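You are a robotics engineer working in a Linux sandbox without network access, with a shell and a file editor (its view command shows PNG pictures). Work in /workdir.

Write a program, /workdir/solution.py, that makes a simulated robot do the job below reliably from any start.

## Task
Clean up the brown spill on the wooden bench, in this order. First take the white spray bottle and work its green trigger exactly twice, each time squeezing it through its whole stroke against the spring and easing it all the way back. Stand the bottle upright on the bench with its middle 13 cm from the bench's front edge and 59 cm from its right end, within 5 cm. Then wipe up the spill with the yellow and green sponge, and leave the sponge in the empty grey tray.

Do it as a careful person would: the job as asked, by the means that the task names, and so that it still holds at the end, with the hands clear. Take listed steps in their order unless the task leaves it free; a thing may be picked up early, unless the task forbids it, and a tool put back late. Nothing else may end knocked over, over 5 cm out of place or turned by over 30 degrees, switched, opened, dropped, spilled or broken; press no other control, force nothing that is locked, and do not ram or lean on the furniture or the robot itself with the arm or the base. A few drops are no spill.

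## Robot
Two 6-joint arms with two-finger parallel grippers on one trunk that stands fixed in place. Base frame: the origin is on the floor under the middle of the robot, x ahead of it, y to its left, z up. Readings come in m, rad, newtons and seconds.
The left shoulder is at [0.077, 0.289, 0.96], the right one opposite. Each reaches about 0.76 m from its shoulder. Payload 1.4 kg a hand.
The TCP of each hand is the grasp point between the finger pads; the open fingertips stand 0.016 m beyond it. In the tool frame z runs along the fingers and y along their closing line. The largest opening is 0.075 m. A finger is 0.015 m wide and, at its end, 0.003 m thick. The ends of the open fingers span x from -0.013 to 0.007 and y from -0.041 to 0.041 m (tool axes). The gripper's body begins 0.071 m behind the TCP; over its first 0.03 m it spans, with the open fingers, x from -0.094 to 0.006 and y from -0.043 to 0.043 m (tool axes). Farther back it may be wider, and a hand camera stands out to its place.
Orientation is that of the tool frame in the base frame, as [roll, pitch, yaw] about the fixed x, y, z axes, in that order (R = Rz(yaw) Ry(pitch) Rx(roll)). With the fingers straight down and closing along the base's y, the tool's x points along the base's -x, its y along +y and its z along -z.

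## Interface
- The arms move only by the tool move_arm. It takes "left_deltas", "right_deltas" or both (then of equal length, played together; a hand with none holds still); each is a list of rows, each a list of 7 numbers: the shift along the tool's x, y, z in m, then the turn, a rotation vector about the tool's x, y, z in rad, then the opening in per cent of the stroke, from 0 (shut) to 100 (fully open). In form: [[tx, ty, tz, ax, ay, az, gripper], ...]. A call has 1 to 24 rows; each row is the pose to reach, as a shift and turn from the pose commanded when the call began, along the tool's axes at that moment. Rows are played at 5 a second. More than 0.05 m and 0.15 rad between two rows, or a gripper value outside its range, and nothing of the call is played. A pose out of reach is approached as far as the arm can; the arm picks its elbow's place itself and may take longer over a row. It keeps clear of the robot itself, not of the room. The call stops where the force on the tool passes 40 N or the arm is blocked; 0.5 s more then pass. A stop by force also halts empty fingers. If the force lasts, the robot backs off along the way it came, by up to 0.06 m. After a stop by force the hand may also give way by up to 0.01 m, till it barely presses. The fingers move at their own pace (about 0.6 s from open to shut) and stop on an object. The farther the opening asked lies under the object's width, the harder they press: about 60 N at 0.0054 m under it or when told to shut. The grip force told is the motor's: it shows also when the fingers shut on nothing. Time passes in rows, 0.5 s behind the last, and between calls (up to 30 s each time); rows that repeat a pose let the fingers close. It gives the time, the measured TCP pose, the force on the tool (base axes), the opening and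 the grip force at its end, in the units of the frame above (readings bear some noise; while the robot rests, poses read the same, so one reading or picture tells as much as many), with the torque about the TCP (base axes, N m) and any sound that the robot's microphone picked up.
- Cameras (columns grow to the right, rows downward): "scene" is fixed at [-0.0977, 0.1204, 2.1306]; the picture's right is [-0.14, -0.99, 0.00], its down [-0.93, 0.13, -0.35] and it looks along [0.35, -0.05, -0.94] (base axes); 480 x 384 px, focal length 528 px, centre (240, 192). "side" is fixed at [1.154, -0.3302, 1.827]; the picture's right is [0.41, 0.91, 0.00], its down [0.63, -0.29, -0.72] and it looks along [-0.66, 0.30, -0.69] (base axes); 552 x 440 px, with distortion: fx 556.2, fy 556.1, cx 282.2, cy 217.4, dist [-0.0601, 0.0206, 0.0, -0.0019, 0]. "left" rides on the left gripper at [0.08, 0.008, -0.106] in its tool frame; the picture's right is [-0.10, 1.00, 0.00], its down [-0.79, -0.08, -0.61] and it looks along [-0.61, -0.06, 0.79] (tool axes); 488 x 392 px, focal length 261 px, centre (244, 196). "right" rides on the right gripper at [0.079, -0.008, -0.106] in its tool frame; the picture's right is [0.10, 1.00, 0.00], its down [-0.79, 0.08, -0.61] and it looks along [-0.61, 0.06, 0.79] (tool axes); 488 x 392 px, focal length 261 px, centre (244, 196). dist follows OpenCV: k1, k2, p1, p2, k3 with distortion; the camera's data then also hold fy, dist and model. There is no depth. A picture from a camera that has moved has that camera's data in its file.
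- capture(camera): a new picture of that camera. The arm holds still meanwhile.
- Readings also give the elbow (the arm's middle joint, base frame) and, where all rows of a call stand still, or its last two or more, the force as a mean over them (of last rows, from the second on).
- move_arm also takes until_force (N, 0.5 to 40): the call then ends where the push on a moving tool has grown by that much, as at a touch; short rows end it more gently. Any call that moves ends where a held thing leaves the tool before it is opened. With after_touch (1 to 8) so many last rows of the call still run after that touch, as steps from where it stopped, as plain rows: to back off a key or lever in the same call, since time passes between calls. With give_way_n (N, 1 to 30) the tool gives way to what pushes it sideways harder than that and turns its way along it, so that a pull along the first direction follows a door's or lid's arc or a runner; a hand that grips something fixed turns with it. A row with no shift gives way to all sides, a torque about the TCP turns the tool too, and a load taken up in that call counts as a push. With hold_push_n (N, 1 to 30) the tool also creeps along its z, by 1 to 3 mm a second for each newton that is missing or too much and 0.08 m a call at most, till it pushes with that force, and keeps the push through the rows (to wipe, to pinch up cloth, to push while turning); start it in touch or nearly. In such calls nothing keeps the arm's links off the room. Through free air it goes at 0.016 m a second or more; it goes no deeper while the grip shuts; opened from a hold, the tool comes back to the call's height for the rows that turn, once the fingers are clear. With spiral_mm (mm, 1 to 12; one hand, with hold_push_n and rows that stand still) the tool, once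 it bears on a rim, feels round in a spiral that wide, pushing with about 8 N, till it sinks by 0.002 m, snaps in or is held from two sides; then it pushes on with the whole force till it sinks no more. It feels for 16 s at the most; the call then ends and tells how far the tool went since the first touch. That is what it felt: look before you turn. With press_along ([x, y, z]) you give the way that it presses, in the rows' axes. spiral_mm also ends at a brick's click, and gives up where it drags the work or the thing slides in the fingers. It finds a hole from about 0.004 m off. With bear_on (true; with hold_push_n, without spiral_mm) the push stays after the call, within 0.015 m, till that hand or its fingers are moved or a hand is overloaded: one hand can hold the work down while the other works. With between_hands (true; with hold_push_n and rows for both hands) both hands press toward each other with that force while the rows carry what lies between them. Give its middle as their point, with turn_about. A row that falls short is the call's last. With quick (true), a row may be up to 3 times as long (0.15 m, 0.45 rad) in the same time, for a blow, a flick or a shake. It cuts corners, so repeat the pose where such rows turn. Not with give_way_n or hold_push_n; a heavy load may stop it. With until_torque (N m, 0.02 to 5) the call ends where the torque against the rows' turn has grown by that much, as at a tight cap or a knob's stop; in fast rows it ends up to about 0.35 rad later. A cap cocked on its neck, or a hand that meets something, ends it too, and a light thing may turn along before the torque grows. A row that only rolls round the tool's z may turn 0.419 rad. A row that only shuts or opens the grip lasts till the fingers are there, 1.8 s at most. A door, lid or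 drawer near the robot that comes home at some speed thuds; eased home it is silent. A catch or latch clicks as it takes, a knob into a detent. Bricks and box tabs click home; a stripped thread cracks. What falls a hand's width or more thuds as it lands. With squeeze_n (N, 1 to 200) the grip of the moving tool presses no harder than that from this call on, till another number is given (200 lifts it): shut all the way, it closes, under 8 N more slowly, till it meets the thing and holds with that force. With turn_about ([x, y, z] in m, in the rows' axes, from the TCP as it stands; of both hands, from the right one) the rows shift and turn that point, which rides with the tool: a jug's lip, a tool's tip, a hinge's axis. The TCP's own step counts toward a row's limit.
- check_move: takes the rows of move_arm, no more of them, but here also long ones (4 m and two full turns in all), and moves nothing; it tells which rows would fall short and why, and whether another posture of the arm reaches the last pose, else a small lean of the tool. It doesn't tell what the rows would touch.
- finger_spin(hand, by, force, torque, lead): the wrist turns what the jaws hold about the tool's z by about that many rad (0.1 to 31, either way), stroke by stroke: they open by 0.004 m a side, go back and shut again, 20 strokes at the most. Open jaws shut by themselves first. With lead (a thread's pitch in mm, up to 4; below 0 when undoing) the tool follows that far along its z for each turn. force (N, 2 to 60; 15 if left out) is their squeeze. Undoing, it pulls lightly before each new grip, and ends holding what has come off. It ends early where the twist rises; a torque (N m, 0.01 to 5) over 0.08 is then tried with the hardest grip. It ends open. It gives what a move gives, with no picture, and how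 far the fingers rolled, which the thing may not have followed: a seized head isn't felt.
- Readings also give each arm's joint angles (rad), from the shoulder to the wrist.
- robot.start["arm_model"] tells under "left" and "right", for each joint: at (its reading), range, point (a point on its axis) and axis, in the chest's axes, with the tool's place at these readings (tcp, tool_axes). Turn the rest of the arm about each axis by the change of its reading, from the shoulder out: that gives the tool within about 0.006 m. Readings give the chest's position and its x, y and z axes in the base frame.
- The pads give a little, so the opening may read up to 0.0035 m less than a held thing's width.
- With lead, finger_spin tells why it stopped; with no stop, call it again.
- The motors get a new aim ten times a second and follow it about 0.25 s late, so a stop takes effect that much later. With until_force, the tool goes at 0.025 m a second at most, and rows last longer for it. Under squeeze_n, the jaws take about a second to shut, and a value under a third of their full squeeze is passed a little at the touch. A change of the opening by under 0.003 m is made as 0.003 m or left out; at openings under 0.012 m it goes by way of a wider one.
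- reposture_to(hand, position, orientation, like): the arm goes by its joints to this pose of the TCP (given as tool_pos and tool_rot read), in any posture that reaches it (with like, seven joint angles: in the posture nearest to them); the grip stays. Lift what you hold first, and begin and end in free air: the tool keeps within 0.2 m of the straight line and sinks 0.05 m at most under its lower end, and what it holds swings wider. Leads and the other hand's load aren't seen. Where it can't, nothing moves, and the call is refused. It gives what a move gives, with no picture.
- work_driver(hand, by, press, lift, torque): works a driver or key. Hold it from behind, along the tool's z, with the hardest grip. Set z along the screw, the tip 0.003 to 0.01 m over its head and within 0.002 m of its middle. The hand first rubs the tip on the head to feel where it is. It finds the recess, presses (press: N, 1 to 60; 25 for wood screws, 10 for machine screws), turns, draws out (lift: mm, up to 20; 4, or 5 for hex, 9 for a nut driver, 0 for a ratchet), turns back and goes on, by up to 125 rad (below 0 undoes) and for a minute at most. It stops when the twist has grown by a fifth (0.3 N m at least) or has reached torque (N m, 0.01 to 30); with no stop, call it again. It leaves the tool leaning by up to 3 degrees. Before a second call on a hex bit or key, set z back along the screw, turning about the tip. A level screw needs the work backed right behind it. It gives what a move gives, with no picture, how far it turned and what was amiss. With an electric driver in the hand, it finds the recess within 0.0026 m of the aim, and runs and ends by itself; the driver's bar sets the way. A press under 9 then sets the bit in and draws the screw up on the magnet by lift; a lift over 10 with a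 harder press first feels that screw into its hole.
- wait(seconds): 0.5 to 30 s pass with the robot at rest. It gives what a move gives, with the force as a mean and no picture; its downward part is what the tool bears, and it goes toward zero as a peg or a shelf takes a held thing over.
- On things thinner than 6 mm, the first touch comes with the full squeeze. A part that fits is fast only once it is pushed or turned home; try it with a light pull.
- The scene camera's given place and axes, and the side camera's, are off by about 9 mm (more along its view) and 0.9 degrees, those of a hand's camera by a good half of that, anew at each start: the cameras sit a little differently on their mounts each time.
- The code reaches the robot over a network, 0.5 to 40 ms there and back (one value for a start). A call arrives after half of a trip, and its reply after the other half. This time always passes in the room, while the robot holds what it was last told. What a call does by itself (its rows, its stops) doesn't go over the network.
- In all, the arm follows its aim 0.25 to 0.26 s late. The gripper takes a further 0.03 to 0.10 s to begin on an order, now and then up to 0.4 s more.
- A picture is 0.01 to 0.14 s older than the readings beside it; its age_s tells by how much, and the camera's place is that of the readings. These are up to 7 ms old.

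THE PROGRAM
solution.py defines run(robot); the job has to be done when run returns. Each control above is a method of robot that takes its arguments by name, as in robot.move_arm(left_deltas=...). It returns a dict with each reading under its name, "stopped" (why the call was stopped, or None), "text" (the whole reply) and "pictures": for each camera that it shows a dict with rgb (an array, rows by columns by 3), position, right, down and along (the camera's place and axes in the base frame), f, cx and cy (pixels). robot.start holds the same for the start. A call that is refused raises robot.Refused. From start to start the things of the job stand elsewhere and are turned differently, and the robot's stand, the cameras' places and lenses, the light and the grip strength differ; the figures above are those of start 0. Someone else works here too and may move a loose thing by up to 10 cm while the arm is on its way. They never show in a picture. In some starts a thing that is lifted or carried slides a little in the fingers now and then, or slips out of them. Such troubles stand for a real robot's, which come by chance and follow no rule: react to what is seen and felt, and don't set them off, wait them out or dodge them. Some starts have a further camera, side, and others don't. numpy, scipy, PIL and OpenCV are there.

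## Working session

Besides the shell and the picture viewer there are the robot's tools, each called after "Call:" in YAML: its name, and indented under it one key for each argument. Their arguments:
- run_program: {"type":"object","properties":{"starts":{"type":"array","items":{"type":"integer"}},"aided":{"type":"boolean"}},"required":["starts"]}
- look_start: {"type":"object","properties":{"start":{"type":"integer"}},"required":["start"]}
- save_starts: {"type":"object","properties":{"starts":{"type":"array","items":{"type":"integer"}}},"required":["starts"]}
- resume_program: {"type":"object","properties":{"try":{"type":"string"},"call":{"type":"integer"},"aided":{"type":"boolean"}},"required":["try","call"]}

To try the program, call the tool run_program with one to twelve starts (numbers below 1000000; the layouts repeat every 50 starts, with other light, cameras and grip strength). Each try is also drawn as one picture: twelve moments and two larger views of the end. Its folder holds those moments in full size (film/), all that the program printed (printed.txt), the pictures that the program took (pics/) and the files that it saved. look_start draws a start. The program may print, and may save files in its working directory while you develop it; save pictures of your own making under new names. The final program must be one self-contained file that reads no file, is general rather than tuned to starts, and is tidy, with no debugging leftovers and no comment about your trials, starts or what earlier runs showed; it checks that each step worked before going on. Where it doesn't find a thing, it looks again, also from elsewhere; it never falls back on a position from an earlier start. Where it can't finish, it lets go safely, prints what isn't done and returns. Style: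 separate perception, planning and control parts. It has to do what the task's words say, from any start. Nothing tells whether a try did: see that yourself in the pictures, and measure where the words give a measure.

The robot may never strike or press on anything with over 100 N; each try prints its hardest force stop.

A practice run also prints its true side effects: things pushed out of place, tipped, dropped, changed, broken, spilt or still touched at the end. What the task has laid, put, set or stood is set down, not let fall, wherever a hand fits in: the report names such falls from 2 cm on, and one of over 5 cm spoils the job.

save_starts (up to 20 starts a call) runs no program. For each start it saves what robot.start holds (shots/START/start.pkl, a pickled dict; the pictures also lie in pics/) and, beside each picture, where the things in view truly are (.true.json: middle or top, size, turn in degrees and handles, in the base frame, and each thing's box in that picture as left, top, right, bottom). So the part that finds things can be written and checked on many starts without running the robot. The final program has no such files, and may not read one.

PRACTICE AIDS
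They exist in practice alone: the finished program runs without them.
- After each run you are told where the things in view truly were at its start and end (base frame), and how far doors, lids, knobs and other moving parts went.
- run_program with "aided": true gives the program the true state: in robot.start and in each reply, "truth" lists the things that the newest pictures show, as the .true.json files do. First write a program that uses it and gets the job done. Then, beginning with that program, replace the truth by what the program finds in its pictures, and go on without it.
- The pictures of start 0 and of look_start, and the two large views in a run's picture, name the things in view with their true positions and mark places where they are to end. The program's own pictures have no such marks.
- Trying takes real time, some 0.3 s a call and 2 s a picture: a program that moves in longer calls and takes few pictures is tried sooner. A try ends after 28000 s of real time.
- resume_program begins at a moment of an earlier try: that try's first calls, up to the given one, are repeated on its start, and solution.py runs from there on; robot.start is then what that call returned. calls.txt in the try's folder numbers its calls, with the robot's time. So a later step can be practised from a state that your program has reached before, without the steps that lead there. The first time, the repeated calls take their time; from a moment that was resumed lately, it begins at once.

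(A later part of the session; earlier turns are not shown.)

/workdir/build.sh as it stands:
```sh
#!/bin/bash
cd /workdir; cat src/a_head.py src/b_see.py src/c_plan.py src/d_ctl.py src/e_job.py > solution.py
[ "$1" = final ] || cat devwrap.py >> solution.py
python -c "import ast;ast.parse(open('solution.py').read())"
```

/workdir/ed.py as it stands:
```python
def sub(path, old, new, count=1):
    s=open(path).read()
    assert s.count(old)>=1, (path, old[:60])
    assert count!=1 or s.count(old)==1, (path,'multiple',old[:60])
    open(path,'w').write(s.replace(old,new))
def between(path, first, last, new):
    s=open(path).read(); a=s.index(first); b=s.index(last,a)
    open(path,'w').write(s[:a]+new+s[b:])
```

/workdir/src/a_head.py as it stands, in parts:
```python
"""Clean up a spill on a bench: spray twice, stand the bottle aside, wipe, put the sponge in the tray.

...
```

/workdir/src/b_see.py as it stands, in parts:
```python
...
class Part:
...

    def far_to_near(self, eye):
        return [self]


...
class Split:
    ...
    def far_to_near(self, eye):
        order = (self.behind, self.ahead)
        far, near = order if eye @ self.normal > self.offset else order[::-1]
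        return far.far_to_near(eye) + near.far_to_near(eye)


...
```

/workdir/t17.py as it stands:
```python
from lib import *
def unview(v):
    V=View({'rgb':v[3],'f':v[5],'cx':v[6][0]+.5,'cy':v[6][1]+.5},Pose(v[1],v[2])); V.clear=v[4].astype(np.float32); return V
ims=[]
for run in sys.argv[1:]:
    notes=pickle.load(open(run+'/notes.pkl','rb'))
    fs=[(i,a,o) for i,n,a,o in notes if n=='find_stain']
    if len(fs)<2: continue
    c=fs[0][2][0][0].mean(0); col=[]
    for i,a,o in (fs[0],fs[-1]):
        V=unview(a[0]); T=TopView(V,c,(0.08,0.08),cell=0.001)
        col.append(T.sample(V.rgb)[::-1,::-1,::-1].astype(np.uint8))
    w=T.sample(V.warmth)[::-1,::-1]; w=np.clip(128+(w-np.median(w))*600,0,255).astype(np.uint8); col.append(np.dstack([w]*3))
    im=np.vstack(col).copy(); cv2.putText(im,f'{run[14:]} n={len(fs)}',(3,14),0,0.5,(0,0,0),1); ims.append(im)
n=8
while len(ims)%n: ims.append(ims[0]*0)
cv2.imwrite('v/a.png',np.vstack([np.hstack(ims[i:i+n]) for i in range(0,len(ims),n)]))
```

```bash
cd /workdir; sed -n 270,305p src/b_see.py; cat src/c_plan.py
```

```text
        canvas = np.zeros((self.size * self.FINE,) * 2, np.uint8)
        for part in self.shape.parts.far_to_near(pose.inverse().apply(self.view.pose.p)):
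            cells = (self.view.project(pose.apply(part.corners)) - self.corner) * self.zoom
            fill_hull(canvas, (cells + 0.5) * self.FINE - 0.5, 255 * (part.coloured == coloured))
        small = cv2.resize(canvas, (self.size, self.size), interpolation=cv2.INTER_AREA)
        return small * self.clear / 255

    def refine(self, guess, spread, blurs):
        """The best pose near the guess; spread is its uncertainty (3 shifts, 3 turns)."""
        pivot = guess.apply(self.shape.centre)

        def moved(change):
            swing = turn(change[3:])
            return Pose(pivot + change[:3] + swing @ (guess.p - pivot), swing @ guess.R)

        steps = self.metres_per_cell * np.repeat([0.7, 1.5 / self.shape.radius], 3)
        prior = 1 / np.square(spread)
        change = np.zeros(6)
        for sigma in blurs:
            def drawn(offset):
                return blur(self.draw(moved(change + offset)), sigma).ravel()

            error = blur(self.mask * self.clear, sigma).ravel() - drawn(0)
            slopes = np.array([(drawn(e) - drawn(-e)) / (2 * e.sum()) for e in np.diag(steps)])
            weighted = slopes * 0.2 * sigma / (1 + (error / 0.3) ** 2)
            change += np.linalg.solve(weighted @ slopes.T + np.diag(prior),
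                                      weighted @ error - prior * change)
        return moved(change)

    def judge(self, pose):
        drawn = self.draw(pose)
        rim = cv2.dilate(drawn, np.ones((7, 7), np.uint8)) * self.clear
        shared = np.minimum(drawn, self.mask).sum()
        overlap = shared / max(np.maximum(drawn, self.mask * rim).sum(), 1.0)
        return Sighting(pose, overlap, (2 * shared - drawn.sum()) * self.metres_per_cell ** 2)

# ======================================================================================
# Planning
# ======================================================================================

JOINT_STIFFNESS = np.array([80.0, 80.0, 80.0, 10.0, 10.0, 10.0])    # N m per rad
OFFSET_SPREAD = rad([2.0, 2.0, 3.0, 4.0, 3.0, 3.0])
POSITION_SPREAD = 0.002
WRIST_LENGTH = 0.185
CAMERA_PLACE = np.array([0.08, 0.0, -0.106])


class Kinematics:
    """One arm's chain of six joints."""

    def __init__(self, model, chest):
        self.joints = [i for i, axis in enumerate(model["axis"]) if norm(axis) > 0.5]
        self.at = np.array(model["at"])[self.joints]
        self.limits = np.array(model["range"])[self.joints].T
        self.points = chest.apply(np.array(model["point"])[self.joints])
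        axes = np.array(model["axis"])[self.joints] @ chest.R.T
        self.axes = axes / np.linalg.norm(axes, axis=1, keepdims=True)
        tool_axes = Rotation.from_matrix(np.array(model["tool_axes"]).T).as_matrix()
        self.tool = chest @ Pose(np.array(model["tcp"]), tool_axes)
        self.offsets, self.evidence = np.zeros(6), []
        self.ready = np.array([0.0, 0.4, 1.5, 0.5, np.pi / 2, 0.0])

    def forward(self, angles):
        """The tool's true pose and the Jacobian (shift rows, then turn rows)."""
        return self.as_read(angles + self.offsets)

    def as_read(self, angles):
        """The same, as the robot reckons it from its motors."""
        chain, points, axes = ORIGIN, [], []
        for point, axis, change in zip(self.points, self.axes, angles - self.at):
            points.append(chain.apply(point))
            axes.append(chain.R @ axis)
            swing = turn(axis * change)
            chain = chain @ Pose(point - swing @ point, swing)
        tool = chain @ self.tool
        return tool, np.hstack([np.cross(axes, tool.p - np.array(points)), axes]).T

    def learn(self, angles, error, weight):
        """Fit the joints' offsets to all turns that have been seen between reading and truth."""
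        self.evidence.append((self.as_read(angles)[1][3:], error, weight))
        shifts = self.as_read(self.at)[1][:3] / POSITION_SPREAD
        prior = rad(0.7) ** 2 * (shifts.T @ shifts + np.diag(OFFSET_SPREAD ** -2))
        offsets = self.offsets
        for scale in rad([6, 4, 2, 1.5, 1.5, 1.5]):
            normal, pull = prior, np.zeros(6)
            for axes, error, weight in self.evidence:
                weighted = axes.T @ weight / (1 + (norm(error - axes @ offsets) / scale) ** 2) ** 2
                normal, pull = normal + weighted @ axes, pull + weighted @ error
            offsets = np.linalg.solve(normal, pull)
        self.offsets = offsets

    def solve(self, pose, start=None):
        """Joint angles that reach the pose, or None."""
        angles = self.ready if start is None else start
        weights = np.repeat([1.0, 0.2], 3)
        for _ in range(30):
            tool, jacobian = self.forward(angles)
            error = weights * np.append(pose.p - tool.p, turn_vector(pose.R @ tool.R.T))
            if norm(error) < 1e-4:
                return angles
            jacobian = weights[:, None] * jacobian
            step = jacobian.T @ np.linalg.solve(jacobian @ jacobian.T + 5e-5 * np.eye(6), error)
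            angles = np.clip(angles + step * min(1, 0.6 / np.abs(step).max()), *self.limits)
        return None

    def path(self, start, goal, shares):
        """Joint angles along the straight line, or evenly between both ends if that is barred."""
        path, first = [start], self.forward(start)[0]
        for share in shares:
            path.append(self.solve(first.towards(goal, share), path[-1]))
            if path[-1] is None:
                last = self.solve(goal)
                if last is None:
                    raise Shortfall(f"the hand cannot reach {np.round(goal.p, 2)}")
                return [start + part * (last - start) for part in shares]
        return path[1:]

    def heading_to(self, point):
        return heading_of(point - self.points[0])

    def braced(self, angles, load):
        """The angles to command so that the soft joints come to these under a downward load."""
        return angles + load * self.forward(angles)[1][2] / JOINT_STIFFNESS

    def sag(self, pose, load):
        """How far the tool gives way under a downward load."""
        angles = self.solve(pose)
        return 0.0 if angles is None else self.forward(self.braced(angles, load))[0].gap(pose)[0]

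    def meets_body(self, angles):
        """Whether the wrist or the camera would come too near the shoulder or the trunk."""
        tool = self.as_read(angles)[0]
        wrist = tool.backed(WRIST_LENGTH).p - self.points[1]
        camera = tool.apply(CAMERA_PLACE) - self.points[1]
        return wrist[0] < 0.04 or norm(camera) < 0.11 or (camera[0] < 0.12 and camera[2] < -0.085)

    def room(self, pose, load=0.0):
        """How far the joints stay from their limits at this pose (rad); below 0: out of reach."""
        angles = self.solve(pose)
        if angles is None or self.meets_body(angles):
            return -1.0
        both = np.array([angles, self.braced(angles, load)])
        stretched = np.array([0, 0, 0.25, 0, 0.2, 0])
        return float(np.minimum(both - self.limits[0] - stretched, self.limits[1] - both).min())


def lookout(target, heading, dip, distance, elevation=rad(15)):
    """The hand's pose that has the target before its camera, this far off the fingers' line."""
    offset = CAMERA_PLACE + distance * np.array([-np.sin(elevation), 0, np.cos(elevation)])
    return Pose.tool(target, heading, dip) @ Pose(-offset, np.eye(3))


def within_reach(arm, poses):
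    return (pose for pose in poses if arm.room(pose) > 0.05)


def corner_lookouts(arm, corner):
    """Close views of a corner; steep ones along the bench's end depend least on the height."""
    choices = itertools.product(rad([-30, -45, -60]), rad(np.arange(40, 75, 5)))
    choices = sorted(choices, key=lambda choice: -np.sin(choice[0]) / np.tan(choice[1] - rad(12)))
    target = corner + (0.01, 0.015, 0)
    return within_reach(arm, (lookout(target, *choice, 0.23, rad(12)) for choice in choices))


def bottle_lookouts(arm, site):
    """Views from high up, over the part of the bench that the right hand can reach."""
    for distance, shift in itertools.product((0.33, 0.42), (-0.13, -0.28, 0.02)):
        target = on_bench((site.front + 0.12, site.spill[1] + shift), COLLAR[2])
        yield from within_reach(arm, (lookout(target, rad(heading), rad(55), distance)
                                      for heading in (20, 55, -15)))


def spill_lookouts(arm, places):
    """Views of places on the bench from higher than the bottle's top."""
    choices = itertools.product(rad([0, 25, -25]), places)
    return within_reach(arm, (lookout(place, arm.heading_to(place) + swing, rad(65), 0.42)
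                              for swing, place in choices))


def bottle_close_ups(arm, bottle):
    """Close views from above the bottle's top, those that show it from its side first."""
    def awkwardness(choice):
        heading, dip = choice
        hidden = max(0.65 - abs(np.sin(heading - bottle.heading)), 0)
        return 10 * hidden + abs(heading - rad(20)) + 3 * (rad(45) - dip)

    choices = itertools.product(rad(np.arange(-40, 81, 15)), rad([45, 35]))
    target = on_bench(bottle.p, 0.24)
    return within_reach(arm, (lookout(target, *choice, 0.22)
                              for choice in sorted(choices, key=awkwardness)))


@dataclass
class Site:
    """The places that stay put."""

    front: float
    right_end: float
    spill: np.ndarray

    @property
    def goal(self):
        return on_bench((self.front + GOAL_FROM_FRONT, self.right_end + GOAL_FROM_RIGHT))

    def spraying(self, holder):
        """The bottle aimed at the spill, crosswise before the arms so that both reach it."""
        heading = holder.heading_to(self.spill - (0.05, 0.17, 0)) + rad(58)
        return Pose.upright(self.spill - 0.18 * along(heading), heading)


def nearest_in_reach(arm, poses):
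    """The first of these poses that leaves the arm room, or else the one that leaves it most."""
    return next(within_reach(arm, poses), None) or max(poses, key=arm.room)


def standing_off(arm, tool, *distances):
    """The hand drawn back level by the first distance in reach, and tilted if that helps."""
    back = -along(heading_of(tool.R[:, 2]))
    choices = itertools.product(distances, rad([0, 8, -8, 16, -16, 24, -24]))
    return nearest_in_reach(arm, [Pose(tool.p + distance * back, tool.R @ turn((0, tilt, 0)))
                                  for distance, tilt in choices])


def raised(arm, tool, height):
    """The hand at this height over the bench, and turned as far as the reach demands."""
    inward = np.sign(wrap(arm.heading_to(tool.p) - heading_of(tool.R[:, 2]))) * UP
    choices = itertools.product(rad([0, 15, 30]), rad([0, 10, -10, -20, -30]))
    return nearest_in_reach(arm, [Pose(on_bench(tool.p, height),
                                       turn(swing * inward) @ tool.R @ turn((0, tilt, 0)))
                                  for swing, tilt in choices])


def aside(arm, tool):
    """The hand moved to the left and up, on its way between the trigger and its own side."""
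    return standing_off(arm, tool.shifted((0, 0.1, 0.05)), 0.0, -0.02, -0.04)


def pause_in_carry(arm, tool):
    """Pose and load for a halt over this pose, at which the bottle stands on the bench.

    An arm that rests far below its command counts as blocked, so where it would sag too much the
    bench bears part of the weight.
    """
    sag = arm.sag(tool, BOTTLE_WEIGHT)
    if sag < MOST_SAG:
        return tool.shifted(0.015 * UP), BOTTLE_WEIGHT
    return tool, BOTTLE_WEIGHT * MOST_SAG / sag


@dataclass(frozen=True, eq=False)
class Grip:
    """A way to take hold of the bottle."""

    tool: Pose          # in the bottle's frame
    opening: float      # on the way in
    width: float        # once shut
    risk: float = 0.0   # of lifting the bottle so

    def on(self, bottle):
        return Pose(bottle.apply(self.tool.p), turn(bottle.heading * UP) @ self.tool.R)

    def strain(self, arm, bottle):
        """Small where the arm has room to close in and lift, endless where it has none."""
        tool = self.on(bottle)
        if abs(heading_of(tool.R[:, 2])) > rad(110):
            return np.inf
        room = min(arm.room(tool), arm.room(tool.shifted(CARRY_HEIGHT * UP), BOTTLE_WEIGHT))
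        if room < 0.04:
            return np.inf
        ready = standing_off(arm, tool, STANDOFF)
        way_in = min(arm.room(ready), arm.room(raised(arm, ready, OVER_BOTTLE)))
        return 0.04 / room if way_in > 0.05 else np.inf


def head_grip(heading, dip, ahead):
    return Grip(Pose.tool((ahead, 0, 0.252), rad(heading), rad(dip)), MAX_OPENING, 0.024, 1.0)


def neck_grip(heading):
    """From the side, narrow enough to pass between neck and trigger.

    Fingers that lose the bottle's weight spring up, and from here they would knock its head.
    """
    return Grip(Pose.tool((0, 0, 0.189), rad(heading), rad(10)), 0.053, 0.031, 6.0)


BOTTLE_WEIGHT = 7.5
MOST_SAG = 0.05
CARRY_HEIGHT = 0.035
OVER_BOTTLE = 0.33
STANDOFF = 0.075
SPRAY_GRIP = head_grip(0, 40, 0.0)
GRIPS = (SPRAY_GRIP, head_grip(0, 25, 0.0), head_grip(180, 40, 0.01), head_grip(180, 25, 0.01),
         neck_grip(90), neck_grip(-90))
PINCH = Grip(Pose.tool((0.016, 0.006, 0.199), rad(-90), rad(-5)), MAX_OPENING, 0.052)


HEADINGS = rad(np.arange(0, 360, 10))


def stands_at(middle):
    """The bottle with its middle at this place, at each of the headings."""
    return [Pose.upright(middle - BOTTLE_MIDDLE[0] * along(heading), heading)
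            for heading in HEADINGS]


def with_margin(strains):
    """The strains over all headings, allowing for the bottle to end up turned a little."""
    near = np.mean([np.roll(strains, shift, -1) for shift in (-1, 0, 1)], axis=0)
    return near + sum(0.3 * np.isinf(np.roll(strains, shift, -1)) for shift in (-2, 2))


class TurnPlanner:
    """Finds the fewest and safest regrips that lead to the grip for spraying.

    The bottle is turned where it stands, or else carried to a spot where the arm has more room.
    """

    REGRIP_COST = 2.0

    def __init__(self, arm, spot):
        self.arm, self.spot = arm, spot

    def best_stands(self, middle, carrying=np.inf):
        """For each grip: the cost of going on from its best stand at this place, and that stand."""
        stands = stands_at(middle)
        strain = np.array([[grip.strain(self.arm, stand) for stand in stands] for grip in GRIPS])
        retaking = with_margin(strain)
        onward = retaking[GRIPS.index(SPRAY_GRIP)]
        for _ in range(2):
            held = np.minimum((strain + onward).min(1), carrying)
            onward = np.minimum(onward, (retaking + self.REGRIP_COST + held[:, None]).min(0))
        return {grip: (costs.min(), stands[costs.argmin()])
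                for grip, costs in zip(GRIPS, strain + onward)}

    @cached_property
    def carried(self):
        return {grip: (cost + grip.risk, stand)
                for grip, (cost, stand) in self.best_stands(self.spot).items()}

    def next_step(self, bottle, grips):
        """Which of these grips to take now, and where to stand the bottle (None: spray)."""
        if SPRAY_GRIP in grips and np.isfinite(SPRAY_GRIP.strain(self.arm, bottle)):
            return SPRAY_GRIP, None
        turned = self.best_stands(on_bench(bottle.apply(BOTTLE_MIDDLE)),
                                  [self.carried[grip][0] for grip in GRIPS])
        best = {grip: min(turned[grip], self.carried[grip], key=lambda way: way[0])
                for grip in grips}
        grip = cheapest(grips, lambda grip: grip.strain(self.arm, bottle) + best[grip][0])
        return grip, best[grip][1]


def cheapest(grips, cost):
    costs = [cost(grip) for grip in grips]
    if not np.isfinite(costs).any():
        raise Trouble("the bottle is out of reach")
    return grips[np.argmin(costs)]


def safest_grip(arm, bottle, grips):
    return cheapest(grips, lambda grip: grip.strain(arm, bottle) + grip.risk)


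def easiest_stand(arm, grip, middle):
    """The bottle with its middle at this place, turned as suits the arm."""
    stands = stands_at(middle)
    return stands[with_margin([grip.strain(arm, stand) for stand in stands]).argmin()]


SPONGE_DIP = rad(60)
SPONGE_GRIP = np.array([-0.008, 0.0, 0.025])
SPONGE_SQUEEZE = 10.0
WIPING_PUSH = 5.0
TRAY_FLOOR = 0.004
HOVER = 0.025
OVER_RIM = 0.06


def sponge_tool(arm, sponge, load=0.0):
    """The hand's pose on the sponge, as steep as the reach allows; None if out of reach."""
    for dip in SPONGE_DIP - rad(np.arange(0, 16, 3)):
        tool = sponge @ Pose.tool(SPONGE_GRIP, 0.0, dip)
        if min(arm.room(tool, load), arm.room(tool.shifted(OVER_RIM * UP))) > 0.03:
            return tool
    return None


def bench_lookouts(arm, place):
    """Views of the bench from high up, round about this place."""
    views = (((0, 0, 0), 62), ((-0.08, 0, 0), 72), ((0, -0.15, 0), 62), ((0, 0.15, 0), 62))
    for swing, (shift, dip) in itertools.product(rad([0, -25, 25]), views):
        target = on_bench(place) + shift
        pose = lookout(target, arm.heading_to(target) + swing, rad(dip), 0.40)
        yield from within_reach(arm, [pose])


def close_ups(arm, target):
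    """Views of a place on the bench, the steepest first."""
    choices = itertools.product(rad([66, 58, 50, 42]), arm.heading_to(target) + rad([0, -25, 25]))
    return within_reach(arm, (lookout(target, heading, dip, 0.27) for dip, heading in choices))


def leans(sponge):
    return sponge.lean > rad(12)


def sponge_to_hand(arm, sponge):
    """A level stand-in for the sponge, its x axis pointing away from the arm.

    One that leans on the tray is taken by its upper end, so that the fingers stay over the rim.
    """
    ahead, place = arm.heading_to(sponge.p), sponge.p
    if leans(sponge):
        place = on_bench(sponge.apply((0.05 * sponge.R[2, 0], 0, SPONGE.centre[2])), TRAY_SIZE[2])
    return Pose.upright(place, ahead + wrap(sponge.heading - ahead, np.pi))


def wiping_path(arm, stain, remains):
    """Poses of the sponge that sweep to and fro over the stain, shifted toward its remains."""
    middle = stain.mean(0)
    frame = Pose.upright(middle, arm.heading_to(middle))
    ahead, across, _ = np.abs(frame.inverse().apply(stain)).max(0)
    ahead, across = np.clip(ahead - 0.015, 0.02, 0.028), np.clip(across + 0.03, 0.055, 0.07)
    frame = frame.shifted(np.clip(remains.mean(0) - middle, -0.015, 0.015))
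    lanes = ahead * np.array([-1, -1, -1, 0, 0, 1, 1, 1, 0, -1, 0])
    return [Pose(frame.apply((x, (-1) ** i * across, 0)), frame.R) for i, x in enumerate(lanes)]


def beside_spill(arm, site):
    """A pose of the sponge that leaves the view of the spill free."""
    place = site.spill + (-0.03, 0.125, 0)
    return Pose.upright(place, arm.heading_to(place))


def steps_into_tray(crosswise):
    """Poses of the sponge from over the rim down to its place, relative to that place.

    Crosswise it barely fits, so there its near end goes in first and is drawn to the near wall.
    """
    if not crosswise:
        return [ORIGIN.shifted(OVER_RIM * UP), ORIGIN]
    rim, tilted = TRAY_SIZE[2] - TRAY_FLOOR, turn((0, -rad(20), 0))
    return [Pose((rim + 0.035) * UP, tilted), Pose(rim * UP, tilted),
            Pose(np.array([-0.02, 0.0, rim]), tilted), ORIGIN.shifted((-0.014, 0.0, 0.0))]


def way_into_tray(arm, tray):
    """The hand's poses that lay the sponge in the tray, turned so as to leave it most room."""
    outline = np.vstack([rounded(0.09, 0.06, 0.008, 0), rounded(0.04, 0.09, 0.004, 0)])

    def clearance(heading):
        turned = Pose.upright(ORIGIN.p, heading - tray.heading).apply(outline)
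        return (TRAY_SIZE / 2 - np.abs(turned).max(0))[:2].min()

    headings = arm.heading_to(tray.p) + rad(np.arange(-75, 76, 3))
    for heading in sorted(headings, key=clearance, reverse=True):
        place = Pose.upright(tray.p + TRAY_FLOOR * UP, heading)
        steps = steps_into_tray(crosswise=abs(np.cos(heading - tray.heading)) < 0.7)
        tools = [sponge_tool(arm, place @ step) for step in steps]
        if all(tools):
            return tools
    raise Trouble("the tray is out of reach")


def lies_in_tray(sponge, tray):
    """Whether a sighting shows the sponge between the tray's walls and flat on its floor."""
    inside = np.all(np.abs(tray.inverse().apply(sponge.pose.p)) < (0.045, 0.035, 0.027))
    return inside and not leans(sponge.pose) and sponge.overlap > 0.95
```

```bash
cd /workdir; cat src/d_ctl.py
```

```text
# ======================================================================================
# Control
# ======================================================================================


class Link:
    """The robot, with its hands and its newest readings."""

    def __init__(self, robot):
        self.robot = robot
        self.readings = robot.start
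        self.hands = Hand(self, "left"), Hand(self, "right")

    def call(self, name, **arguments):
        try:
            reply = getattr(self.robot, name)(**arguments)
        except self.robot.Refused as refusal:
            raise Trouble(f"the robot refused {name}: {refusal}") from refusal
        if "left_tool_pos" in reply:
            self.readings = reply
        return reply

    def heard(self, sound):
        """Whether the microphone picked this up during the last move."""
        return sound in str(self.readings.get("heard"))


class Hand:
    """One arm with its gripper and camera. It keeps track of the pose it has commanded."""

    ROWS_PER_CALL = 24

    def __init__(self, link, name):
        start = link.readings
        self.link, self.name = link, name
        chest = Pose(np.array(start["chest position"]), np.array(start["chest axes"]).T)
        self.arm = Kinematics(start["arm_model"][name], chest)
        self.camera = HandCamera(start["pictures"][name], self.pose_as_read)
        self.command, self.aimed_angles, self.load = self.pose_as_read, self.angles, 0.0
        self.opening = MAX_OPENING
        self.calibrate(start["pictures"][name])

    def reading(self, what):
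        return self.link.readings[f"{self.name}_{what}"]

    @property
    def width(self):
        return self.reading("gripper_width")

    @property
    def angles(self):
        return np.array(self.reading("joint angles"))[self.arm.joints]

    @property
    def pose_as_read(self):
        axes = Rotation.from_euler("xyz", self.reading("tool_rot")).as_matrix()
        return Pose(np.array(self.reading("tool_pos")), axes)

    @property
    def pose(self):
        """The reading, corrected for the joints' offsets."""
        true, read = self.arm.forward(self.angles)[0], self.arm.as_read(self.angles)[0]
        return true @ read.inverse() @ self.pose_as_read

    @property
    def aim(self):
        return self.arm.forward(self.aimed_angles)[0]

    def calibrate(self, picture):
        self.camera.calibrate(picture)
        seen = misalignment(self.camera.view(picture, self.pose_as_read, self.width))
        if seen:
            self.arm.learn(self.angles, *seen)

    def look(self, calibrate=False):
        picture = self.link.call("capture", camera=self.name)["pictures"][self.name]
        if calibrate:
            self.calibrate(picture)
        return self.camera.view(picture, self.pose, self.width)

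    def move(self, goal, speed=0.2, load=None, opening=None):
        """Go to a pose, braced for a downward load; the opening changes halfway."""
        distance, angle = self.aim.gap(goal)
        load = self.load if load is None else load
        effort = distance + 0.3 * angle + 0.005 * abs(load - self.load)
        self.travel([(goal, load, int(np.ceil(7 * effort / speed)) + 1)], opening)

    def travel(self, legs, opening=None):
        """Go through legs (goal, load, number of rows), easing in and out of each."""
        path, loads = [self.aimed_angles], [self.load]
        for goal, load, count in legs:
            shares = np.linspace(0, 1, count + 1)[1:]
            shares = 0.2 * shares + 0.4 * (1 - np.cos(np.pi * shares))
            path += self.arm.path(path[-1], goal, shares)
            loads += list(loads[-1] + shares * (load - loads[-1]))
        steps, previous = [], self.command
        for row, (angles, load) in enumerate(zip(path[1:], loads[1:]), 1):
            width = self.opening if opening is None or 2 * row < len(path) else opening
            command = self.arm.as_read(self.arm.braced(angles, load))[0]
            distance, angle = previous.gap(command)
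            count = int(max(distance / 0.045, angle / 0.135)) + 1
            steps += [(previous.towards(command, (i + 1) / count), width) for i in range(count)]
            previous = command
        self.aimed_angles, self.load = path[-1], loads[-1]
        for first in range(0, len(steps), self.ROWS_PER_CALL):
            self.play(steps[first:first + self.ROWS_PER_CALL])

    def play(self, steps, **options):
        """Send one call of commanded poses, each with its opening."""
        rows = []
        for command, opening in steps:
            local = self.command.inverse() @ command
            per_cent = np.clip(100 * opening / MAX_OPENING, 0, 100)
            rows.append([float(value) for value in (*local.p, *turn_vector(local.R), per_cent)])
        before = [hand.pose_as_read for hand in self.link.hands]
        reply = self.link.call("move_arm", **{f"{self.name}_deltas": rows}, **options)
        self.command, self.opening = steps[-1]
        if reply["stopped"]:
            # A stop makes the measured pose the commanded one, for the resting hand too.
            for hand, pose in zip(self.link.hands, before):
                hand.command = pose
            self.load = 0.0
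            self.fall_back()
            raise Setback(reply["stopped"].split(";")[0])
        if "out of reach" in reply["text"]:
            self.fall_back()
            raise Shortfall(f"the {self.name} hand fell short")

    def fall_back(self):
        """Take the present pose for the one aimed at."""
        self.aimed_angles = self.angles
        bracing = self.arm.as_read(self.arm.braced(self.angles, self.load))[0]
        self.command = bracing if self.load else self.pose_as_read

    def settle(self, goal, tolerance):
        """Make up for the joints' friction, in free air."""
        for _ in range(3):
            pose, aim = self.pose, self.aim
            if norm(goal.p - pose.p) < tolerance:
                return
            if norm(goal.p - pose.p) > 0.035:
                raise Setback(f"the {self.name} hand is held up")
            self.move(Pose(aim.p + goal.p - pose.p, goal.R @ pose.R.T @ aim.R))

    def reach(self, goal, tolerance=0.0015, **options):
        self.move(goal, **options)
        self.settle(goal, tolerance)

    def set_opening(self, opening, step=MAX_OPENING, **options):
        """Work the fingers alone, by at most this step a row."""
        count = int(np.ceil(abs(opening - self.opening) / step - 1e-6))
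        openings = [*np.linspace(self.opening, opening, count + 1)[1:], opening, opening]
        self.play([(self.command, value) for value in openings], **options)

    def rise_to(self, height, **options):
        """Go straight up, unless the hand is that high over the bench already."""
        if self.aim.p[2] < BENCH_Z + height - 0.002:
            self.move(raised(self.arm, self.aim, height), **options)

    def scan(self, lookouts, detect, calibrate=False):
        """Look from one pose after another until the detector finds something; else None."""
        for pose in lookouts:
            with contextlib.suppress(Shortfall):
                self.move(pose)
            found = detect(self.look(calibrate))
            if found is not None:
                return found
        return None

    def search(self, lookouts, detect, what):
        """Scan from high up, which also serves to calibrate, for something that must be there."""
        found = self.scan(lookouts, detect, calibrate=True)
        if found is None:
            raise Trouble(f"{what} was not found")
        return found
```

```bash
cd /workdir; cat src/e_job.py; cat devwrap.py
```

```text
# ======================================================================================
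# The job
# ======================================================================================

PARKED = {"left": Pose.tool((0.28, 0.27, 1.06), 0, rad(70)),
          "right": Pose.tool((0.28, -0.50, 1.06), 0, rad(70))}
ATTEMPTS = 8


def park(hand):
    hand.move(PARKED[hand.name], opening=MAX_OPENING)


def persist(step, let_go):
    """Do a step; after a setback let go of everything and begin the step anew."""
    for attempt in range(ATTEMPTS):
        try:
            if attempt:
                let_go()
            return step()
        except Setback as setback:
            print(f"Setback: {setback}.")
    raise Trouble("there were too many setbacks")


# ---- The survey ----


def measure_corner(hand):
    """The bench's front right corner, from a far and a close look that agree.

    Each look counts most for the edge that it sees lengthwise.
    """
    far_lookouts = [Pose.tool((x, y, 1.05), rad(heading), rad(dip)) for x, y, heading, dip in (
        (0.36, -0.58, -60, 62), (0.40, -0.62, -75, 55), (0.30, -0.45, -45, 60),
        (0.42, -0.40, -65, 70), (0.25, -0.65, -30, 55))]
    for far in far_lookouts:
        hand.move(far)
        rough = find_corner(hand.look(calibrate=True), (0.4, -0.85), (0.25, 0.35))
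        if rough is None:
            continue
        for close in itertools.islice(corner_lookouts(hand.arm, rough), 2):
            hand.move(close)
            corner = find_corner(hand.look(calibrate=True), rough + (0.02, 0.02, 0), (0.13, 0.13))
            if corner is not None and norm(corner - rough) < 0.06:
                hand.move(far)
                return corner + (rough - corner) * (0.75, 0.25, 0)
    raise Trouble("the bench's front right corner was not found")


def survey(left, right):
    """Find the bench's edges and the spill."""
    for hand in (left, right):
        hand.move(Pose.tool((0.9 * hand.aim.p[0], hand.aim.p[1], 1.06), 0, rad(70)))
    front, right_end, _ = measure_corner(right)
    places = [on_bench((front + 0.13, y)) for y in (0.08, -0.02, 0.2)]
    stain = left.search(spill_lookouts(left.arm, places),
                        lambda view: find_spill(view, (front + 0.12, 0.05), (0.1, 0.3)),
                        "the spill")
    park(left)
    left.look(calibrate=True)
    return Site(front, right_end, stain.mean(0))


# ---- The bottle ----

GOAL_TOLERANCE = 0.02


def close_in(hand, grip, bottle, standoffs, detect=track_bottle):
    """Approach a grip; at each distance look and correct until the hand is in line."""
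    for standoff in standoffs:
        for _ in range(3):
            ready = standing_off(hand.arm, grip.on(bottle), standoff)
            hand.reach(ready, speed=0.12, opening=grip.opening)
            seen = detect(hand.look(), bottle)
            if seen is None:
                raise Setback("the bottle is not where it was")
            shift, swing = grip.on(bottle).gap(grip.on(seen.pose))
            bottle, detect = seen.pose, track_bottle
            if shift < standoff / 4 and swing < rad(12):
                break
        else:
            raise Setback("the hand does not get in line with the bottle")
    hand.reach(grip.on(bottle), speed=0.08)


def draw_back(hand):
    """Take the open fingers away from the bottle, as far as the arm has room."""
    distances = STANDOFF * np.array([1.0, 0.7, 0.4, 0.0])
    hand.move(standing_off(hand.arm, hand.aim, *distances), speed=0.1, load=0.0)


class BottleWork:
    """The right hand holds and moves the bottle; the left hand works its trigger."""

    def __init__(self, left, right, site):
        self.pincher, self.holder, self.site = left, right, site
        self.spraying = site.spraying(right.arm)
        self.planner = TurnPlanner(right.arm, self.spraying.p)
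        self.grip = None            # while the right hand is at the bottle
        self.grip_height = None     # over the bench, while it holds the bottle
        self.pinching = False       # while the left hand is at the bottle
        self.strokes = 0
        self.failures = collections.Counter()       # of each grip, since one last took hold

    @property
    def promising_grips(self):
        return [grip for grip in GRIPS if self.failures[grip] < 2]

    def spray(self):
        """Take the bottle, aim it at the spill and make the strokes that are still due."""
        if self.strokes < STROKES:
            self.take_for_spraying()
            self.carry_to(self.spraying)
            self.close_in_on_trigger()
            while self.strokes < STROKES:
                self.stroke()
            self.leave_trigger()

    def stand_at_goal(self):
        """Set the bottle down at its place, and move it again until it is seen to stand there."""
        arm, stand = self.holder.arm, None
        for _ in range(4):
            if self.grip:
                stand = easiest_stand(arm, self.grip, self.site.goal)
                self.carry_to(stand)
                self.release()
            bottle = self.locate(stand)
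            if norm(on_bench(bottle.apply(BOTTLE_MIDDLE)) - self.site.goal) < GOAL_TOLERANCE:
                return park(self.holder)
            self.take(safest_grip(arm, bottle, self.promising_grips), bottle)
        raise Trouble("the bottle does not stay at its place")

    def let_go(self):
        """Leave the bottle standing where it is, from any state."""
        if self.pinching:
            self.leave_trigger()
        if self.grip:
            self.release()

    def locate(self, guess=None):
        """The standing bottle, confirmed by a close look."""
        hand = self.holder
        for attempt in range(6):
            if guess is None:
                guess = hand.search(bottle_lookouts(hand.arm, self.site), find_bottle,
                                    "the standing bottle").pose
            close_ups = list(itertools.islice(bottle_close_ups(hand.arm, guess), 1 + attempt // 2))
            if not close_ups:
                raise Trouble("the bottle is out of reach")
            hand.move(close_ups[-1])
            seen = find_bottle(hand.look(calibrate=True))
            if seen is None:
                guess = None
                continue
            distance = norm(seen.pose.apply(COLLAR) - guess.apply(COLLAR))
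            if distance < 0.045 and abs(wrap(seen.pose.heading - guess.heading)) < rad(20):
                return seen.pose
            guess = seen.pose
        raise Trouble("the bottle could not be seen clearly")

    def take_for_spraying(self):
        """Get hold of the bottle's head from behind, standing it down turned where need be."""
        stand = None
        for _ in range(5):
            bottle = self.locate(stand)
            grip, stand = self.planner.next_step(bottle, self.promising_grips)
            self.take(grip, bottle)
            if stand is None:
                return
            if norm((stand.p - bottle.p)[:2]) < 0.015:
                self.turn_to(stand.heading)
            else:
                self.carry_to(stand)
            self.release()
        raise Trouble("the bottle could not be turned to the hand")

    def take(self, grip, bottle):
        hand = self.holder
        self.failures[grip] += 1
        hand.move(raised(hand.arm, standing_off(hand.arm, grip.on(bottle), STANDOFF), OVER_BOTTLE))
        self.grip = grip
        close_in(hand, grip, bottle, (STANDOFF, 0.035))
        hand.set_opening(grip.width + 0.012)
        hand.set_opening(0.0, step=0.004)
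        self.grip_height = hand.pose.p[2] - BENCH_Z
        self.check_hold()
        self.failures.clear()
        hand.move(hand.aim, speed=0.08, load=0.5 * pause_in_carry(hand.arm, hand.aim)[1])

    def check_hold(self):
        if abs(self.holder.width - self.grip.width) > 0.005:
            raise Setback("the bottle is not held properly")

    def at_grip_height(self, tool):
        return Pose(on_bench(tool.p, self.grip_height), tool.R)

    def hop(self, tool):
        """Lift the bottle, carry it a short way and let it sink to a pause, all in one call."""
        hand, lift = self.holder, CARRY_HEIGHT * UP
        hand.travel([(self.at_grip_height(hand.aim).shifted(lift), BOTTLE_WEIGHT, 5),
                     (tool.shifted(lift), BOTTLE_WEIGHT, 14),
                     (*pause_in_carry(hand.arm, tool), 5)])
        self.check_hold()

    def carry_to(self, stand):
        hand = self.holder
        start, goal = self.at_grip_height(hand.aim), self.at_grip_height(self.grip.on(stand))
        distance, angle = start.gap(goal)
        shares = np.linspace(0, 1, int((distance + 0.3 * angle) / 0.33) + 2)[1:-1]
        for tool in within_reach(hand.arm, [start.towards(goal, share) for share in shares]):
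            self.hop(tool)
        self.hop(goal)
        error = goal.p - self.at_grip_height(hand.pose).p
        if norm(error) > 0.012:
            self.hop(goal.shifted(error))

    def turn_to(self, heading):
        """Turn the bottle on its foot."""
        foot = (self.holder.aim @ self.grip.tool.inverse()).p
        tool = self.grip.on(Pose.upright(foot, heading))
        self.holder.move(self.at_grip_height(tool), speed=0.1)
        self.check_hold()

    def release(self):
        """Lower the bottle onto the bench if the fingers hold it, open them and draw back."""
        hand = self.holder
        if self.grip_height and hand.width > EMPTY:
            down = self.at_grip_height(Pose(hand.pose.p, hand.aim.R))
            hand.move(down, speed=0.05, load=0.6 * hand.load)
            hand.move(down.shifted(-0.002 * UP), speed=0.06, load=0.0)
        self.grip_height = None
        hand.set_opening(self.grip.opening, step=0.005)
        draw_back(hand)
        hand.rise_to(OVER_BOTTLE, opening=MAX_OPENING)
        self.grip = None

    def close_in_on_trigger(self):
        bottle = self.holder.pose @ self.grip.tool.inverse()
        ready = standing_off(self.pincher.arm, PINCH.on(bottle), 0.085)
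        self.pincher.move(aside(self.pincher.arm, ready))
        self.pinching = True
        close_in(self.pincher, PINCH, bottle, (0.085, 0.05, 0.025), catch_bottle)

    def stroke(self):
        """Squeeze the trigger until it clicks at the end of its stroke, and ease it back."""
        hand = self.pincher
        self.check_hold()
        hand.set_opening(0.072)
        try:
            hand.set_opening(0.042, step=0.003, squeeze_n=30)
        finally:
            clicked = hand.link.heard("click")
            self.strokes += clicked
        hand.set_opening(0.072, step=0.003)
        if not clicked:
            raise Setback("the trigger did not reach the end of its stroke")
        if hand.width < 0.069:
            raise Setback("the trigger is not free")

    def leave_trigger(self):
        hand = self.pincher
        hand.set_opening(MAX_OPENING, step=0.003)
        draw_back(hand)
        self.pinching = False
        hand.move(aside(hand.arm, hand.aim))
        park(hand)


# ---- The sponge ----


class SpongeWork:
    """The left hand wipes with the sponge and lays it in the tray; the right hand looks on."""

    def __init__(self, left, right, site):
        self.hand, self.watcher, self.site = left, right, site
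        self.stain = self.tray = None
        self.tray_steady = False    # once two searches have found it at the same place
        self.engaged = False        # while the hand is low at the sponge
        self.bench_error = 0.0      # how much higher than it is the hand sees the bench

    @property
    def holding(self):
        return self.hand.opening == 0 and self.hand.width > EMPTY

    def wipe(self):
        """Wipe until no stain is seen any more."""
        if self.stain is None:
            self.measure_stain()
        self.take(self.locate_sponge(self.site.spill + (-0.04, 0.2, 0)).pose)
        remains = self.stain
        for _ in range(4):
            self.scrub(remains)
            remains = self.remaining_stain()
            if remains is None:
                return
        raise Trouble("some of the spill does not come off")

    def put_away(self):
        """Lay the sponge in the tray, again until it is seen to lie there."""
        last_place = self.site.spill + (0, 0.15, 0)
        for _ in range(4):
            if self.holding:
                self.lay_in_tray()
                last_place = self.tray.p
            sponge = self.locate_sponge(last_place)
            if lies_in_tray(sponge, self.tray):
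                return park(self.hand)
            self.take(sponge.pose)
            if leans(sponge.pose):
                self.hand.rise_to(0.13, speed=0.1)
                raise Setback("the sponge was leaning on the tray")
        raise Trouble("the sponge does not stay in the tray")

    def let_go(self):
        """Leave the sponge lying beside the spill, or where it has slipped to."""
        if self.holding:
            tool = self.tool_for(beside_spill(self.hand.arm, self.site))
            self.hand.rise_to(SPONGE_GRIP[2] + OVER_RIM, load=0.0)
            self.hand.move(Pose(np.append(tool.p[:2], self.hand.aim.p[2]), tool.R), speed=0.15)
            self.set_down(tool)
        if self.engaged:
            self.withdraw()

    def measure_stain(self):
        """See the spill once more, from close by and with the hand that is to wipe it."""
        spill = self.site.spill
        self.stain = self.hand.search(close_ups(self.hand.arm, spill),
                                      lambda view: find_spill(view, spill, (0.08, 0.1)),
                                      "the spill")
        self.site.spill = self.stain.mean(0)

    def locate(self, detect, what, place):
        """A close sighting of a thing on the bench that agrees with the look before it."""
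        hand, last = self.hand, None
        for _ in range(6):
            last = last or hand.search(bench_lookouts(hand.arm, place), detect, what)
            lookouts = itertools.islice(close_ups(hand.arm, last.pose.p), 3)
            seen = hand.scan(lookouts, detect)
            if seen and norm(seen.pose.p - last.pose.p) < 0.04:
                return seen
            last = seen
        raise Trouble(f"{what} could not be seen clearly")

    def locate_sponge(self, place):
        """Find the tray first, as it may hide part of the sponge, and then the sponge."""
        front = self.site.front
        tray_place = self.tray.p if self.tray else self.site.spill + (-0.04, 0.33, 0)
        tray = self.locate(lambda view: find_tray(view, front), "the tray", tray_place).pose
        self.tray_steady = self.tray is not None and norm(on_bench(tray.p) - self.tray.p) < 0.015
        self.tray = Pose.upright(on_bench(tray.p), tray.heading)
        return self.locate(lambda view: find_sponge(view, front, self.tray), "the sponge", place)

    def tool_for(self, sponge, load=0.0):
        tool = sponge_tool(self.hand.arm, sponge.shifted(self.bench_error * UP), load)
        if tool is None:
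            raise Trouble("the left hand cannot take the sponge to its place")
        return tool

    def take(self, sponge):
        hand = self.hand
        self.engaged, self.bench_error = True, 0.0
        for standoff in (0.08, 0.04):
            tool = self.tool_for(sponge_to_hand(hand.arm, sponge))
            ready = nearest_in_reach(hand.arm, [tool.backed(standoff), tool.backed(0.7 * standoff)])
            hand.reach(ready, tolerance=0.003, speed=0.15)
            seen = track_sponge(hand.look(), sponge, self.tray)
            if seen is None or norm(seen.pose.p - sponge.p) > standoff / 3:
                raise Setback("the sponge is not where it was")
            sponge = seen.pose
        hand.reach(self.tool_for(sponge_to_hand(hand.arm, sponge)), tolerance=0.003, speed=0.08)
        hand.set_opening(0.0, squeeze_n=SPONGE_SQUEEZE)
        self.bench_error = np.clip(hand.pose.p[2] - SPONGE_GRIP[2] - BENCH_Z, -0.012, 0.012)
        hand.move(hand.aim.shifted(HOVER * UP), speed=0.1)
        self.check_hold()

    def check_hold(self):
        if not self.holding:
            raise Setback("the sponge is not in the hand")

    def scrub(self, remains):
        hand = self.hand
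        path = [self.tool_for(pose, -WIPING_PUSH)
                for pose in wiping_path(hand.arm, self.stain, remains)]
        hand.move(path[0].shifted(HOVER * UP), speed=0.15)
        hand.move(path[0], speed=0.08, load=-WIPING_PUSH)
        for tool in path[1:]:
            hand.move(tool, speed=0.14)
        hand.move(hand.aim.shifted(HOVER * UP), speed=0.1, load=0.0)
        hand.move(self.tool_for(beside_spill(hand.arm, self.site)).shifted(HOVER * UP), speed=0.15)
        self.check_hold()

    def remaining_stain(self):
        """The points of the spill that the right hand's camera still sees, or None."""
        def inspect(view):
            patches, share_seen = find_stain(view, self.site.spill, (0.075, 0.08))
            return patches if share_seen > 0.9 else None

        lookouts = spill_lookouts(self.watcher.arm, [self.site.spill - (0, 0.04, 0)])
        patches = self.watcher.search(lookouts, inspect, "a clear view of the spill")
        park(self.watcher)
        return np.vstack(patches) if patches else None

    def lay_in_tray(self):
        """Carry the sponge low, lift it to the rim, correct by a look and let it down."""
        hand = self.hand
        inside = way_into_tray(hand.arm, self.tray.shifted(self.bench_error * UP))[-1]
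        before = standing_off(hand.arm, inside.shifted(OVER_RIM * UP), 0.04, 0.02, 0.0)
        halfway = hand.aim.towards(before, max(1 - 0.16 / norm(before.p - hand.aim.p), 0.0))
        hand.move(Pose(np.append(halfway.p[:2], before.p[2]), halfway.R), speed=0.15)
        hand.reach(before, tolerance=0.003, speed=0.15)
        seen = track_tray(hand.look(), self.tray, self.site.front)
        if seen:
            self.tray = Pose.upright(on_bench(seen.pose.p), seen.pose.heading)
        elif not self.tray_steady:
            raise Setback("the tray is not where it was")
        above, *way, inside = way_into_tray(hand.arm, self.tray.shifted(self.bench_error * UP))
        hand.reach(above, tolerance=0.003, speed=0.1)
        self.check_hold()
        for tool in way:
            hand.move(tool, speed=0.06)
        self.set_down(inside)
        self.withdraw()

    def set_down(self, tool):
        self.hand.move(tool, speed=0.06)
        self.hand.move(tool, speed=0.06, load=-1.0)

    def withdraw(self):
        hand = self.hand
        hand.set_opening(MAX_OPENING, step=0.006)
        hand.link.call("wait", seconds=1.0)
        hand.rise_to(0.1, speed=0.08, load=0.0)
        hand.rise_to(0.18)
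        self.engaged = False


def run(robot):
    left, right = Link(robot).hands
    undone = ["spraying twice", "standing the bottle at its place", "wiping up the spill",
              "leaving the sponge in the tray"]
    work = None
    try:
        site = persist(lambda: survey(left, right), lambda: None)
        bottle, sponge = BottleWork(left, right, site), SpongeWork(left, right, site)
        for work, step in ((bottle, bottle.spray), (bottle, bottle.stand_at_goal),
                           (sponge, sponge.wipe), (sponge, sponge.put_away)):
            persist(step, work.let_go)
            undone.pop(0)
        print("The job is done.")
    except Trouble as trouble:
        print(f"Giving up: {trouble}. Not done: {', '.join(undone)}.")
        for _ in range(3 if work else 0):
            with contextlib.suppress(Trouble):
                return work.let_go()


import pickle as _pickle, traceback as _tb
class _Rec:
    def __init__(s,robot): s._r=robot; s.start=robot.start; s.Refused=robot.Refused; s.log=[('start',{},dict(robot.start))]; s.notes=[]
    def __getattr__(s,n):
        def f(**k):
            rep=getattr(s._r,n)(**k); s.log.append((n,k,dict(rep)))
            if rep.get('stopped'): print('   #STOP',len(s.log)-1)
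            for line in rep.get('text','').split('\n'):
                if not line.startswith(('stops so','stopped','heard: click','t:','left_','right_','chest','taken','left joints','right joints')): print('   #',len(s.log)-1,line[:200])
            return rep
        return f
def _truth(name):
    for n,k,r in _REC.log[::-1]:
        for t in r.get('truth') or []:
            if t['name']==name: return t
def _plain(x):
    if isinstance(x,Pose): return ('Pose',x.p,x.R)
    if isinstance(x,Sighting): return ('Sighting',x.pose.p,x.pose.R,x.overlap,x.evidence)
    if isinstance(x,View): return ('View',x.pose.p,x.pose.R,x.rgb.clip(0,255).astype(np.uint8),x.clear>0.5,x.focal,x.centre)
    if isinstance(x,(list,tuple)): return [_plain(y) for y in x]
    return x if isinstance(x,(int,float,str,np.ndarray,type(None))) else str(type(x))
_depth=[0]
def _spy(name):
    f=globals()[name]
    def g(*a):
        _depth[0]+=1
        try: out=f(*a)
        finally: _depth[0]-=1
        if _depth[0]==0: _REC.notes.append((len(_REC.log)-1,name,_plain(a),_plain(out)))
        return out
    globals()[name]=g
for _n in ('catch_bottle','track_bottle','find_bottle','find_sponge','find_tray','find_stain','find_corner','track_tray','track_sponge'): _spy(_n)
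_run=run
def run(robot):
    global _REC
    np.set_printoptions(suppress=True,precision=4,linewidth=200)
    _REC=_Rec(robot)
    try: _run(_REC)
    except Exception: _tb.print_exc(file=__import__('sys').stdout)
    finally:
        for n,k,r in _REC.log[1:]:
            if 'pictures' in r: r['pictures']={c:{a:b for a,b in p.items() if a!='rgb'} for c,p in (r['pictures'] or {}).items()}
        _pickle.dump(_REC.log,open('log.pkl','wb')); _pickle.dump(_REC.notes,open('notes.pkl','wb'))
```

```bash
cd /workdir; python t17.py runs/036_* 2>&1 | tail -15; ls runs/036_start129; cat > lint.py <<'E'
import ast,sys,re,collections
src=open('solution.py').read(); t=ast.parse(src)
names=collections.Counter()
for n in ast.walk(t):
    if isinstance(n,ast.Name) and isinstance(n.ctx,ast.Load): names[n.id]+=1
    if isinstance(n,ast.Attribute) and isinstance(n.ctx,ast.Load): names[n.attr]+=1
for n in ast.walk(t):
    if isinstance(n,(ast.FunctionDef,ast.ClassDef)) and not names[n.name] and not n.name.startswith('__'): print('unused def',n.name,n.lineno)
    if isinstance(n,ast.Name) and isinstance(n.ctx,ast.Store) and not names[n.id] and n.id!='_': print('unused var',n.id,n.lineno)
    if isinstance(n,ast.Attribute) and isinstance(n.ctx,ast.Store) and not names[n.attr]: print('unused attr',n.attr,n.lineno)
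    if isinstance(n,(ast.Import,ast.ImportFrom)):
        for a in n.names:
            if not names[a.asname or a.name]: print('unused import',a.name)
    if isinstance(n,ast.FunctionDef):
        used={m.id for m in ast.walk(n) if isinstance(m,ast.Name) and isinstance(m.ctx,ast.Load)}
        for a in n.args.args:
            if a.arg not in used and a.arg!='self': print('unused arg',n.name,a.arg)
        for m in ast.walk(n):
            if isinstance(m,ast.Name) and isinstance(m.ctx,ast.Store) and m.id not in used and m.id!='_': print('unused local',n.name,m.id)
for i,l in enumerate(src.split('\n'),1):
    if len(l)>100: print('long',i,len(l))
    if l!=l.rstrip(): print('trail',i)
for m in re.finditer(r'\n{4,}',src): print('blank',src[:m.start()].count('\n')+1)
E
./build.sh final; python lint.py; python -m pyflakes solution.py 2>&1 | head; python -m pycodestyle --max-line-length=100 solution.py 2>&1 | head
```

```text
calls.txt
film
film.png
log.pkl
notes.pkl
pics
printed.txt
solution.py
unused def run 1802
unused arg far_to_near eye
long 1 102
python3.13: No module named pyflakes
python3.13: No module named pycodestyle
```

View /workdir/v/a.png

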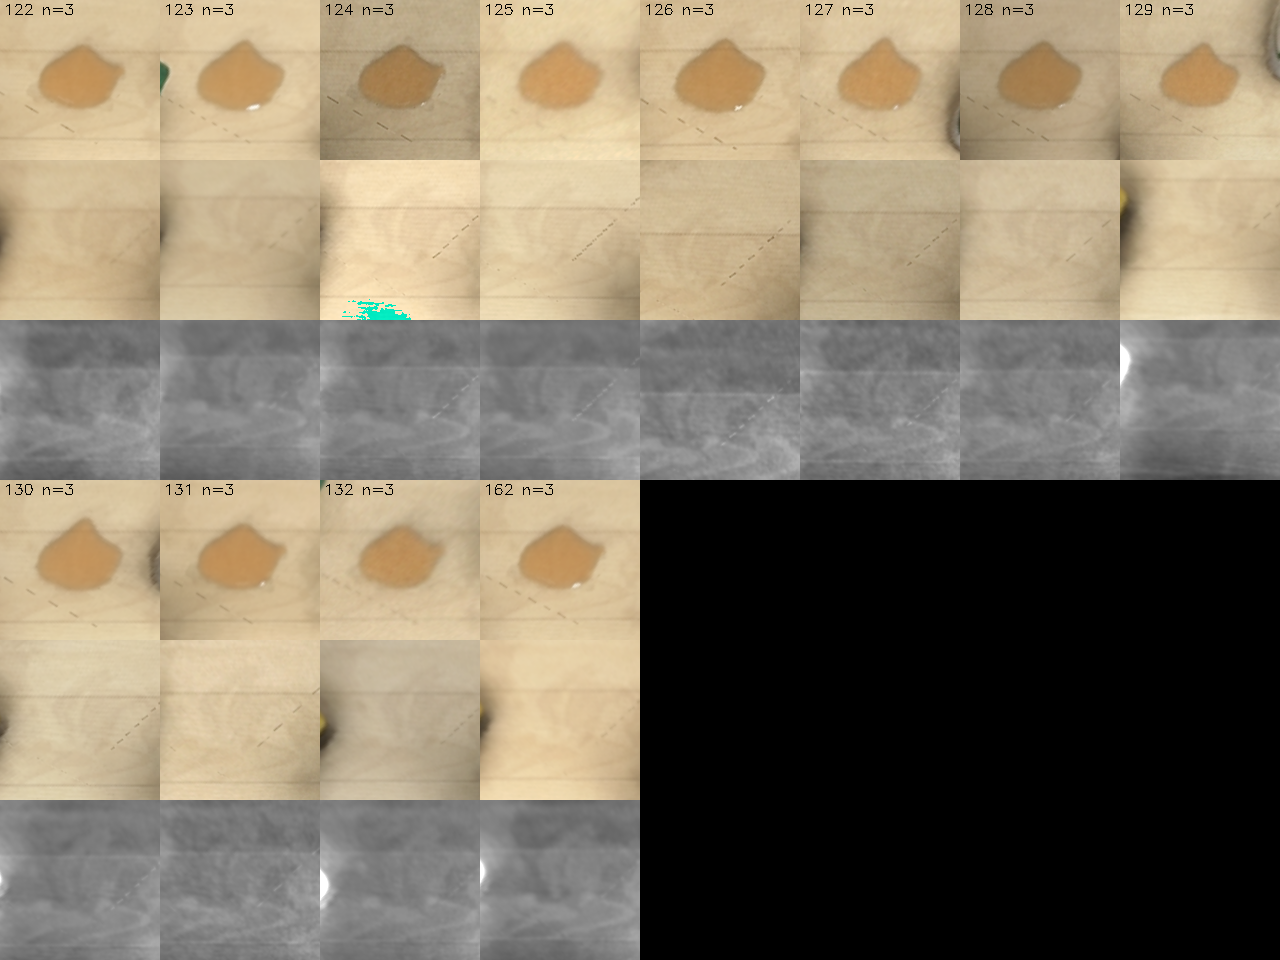

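```bash
cd /workdir; python - <<'E'
from ed import *
sub('src/a_head.py','"""Clean up a spill on a bench: spray twice, stand the bottle aside, wipe, put the sponge in the tray.','"""Clean up a spill: spray twice, stand the bottle aside, wipe, and put the sponge in the tray.')
sub('src/b_see.py','''    def far_to_near(self, eye):
        return [self]''','''    def far_to_near(self, _eye):
        return [self]''')
E
./build.sh
```

```text
(no output)
```

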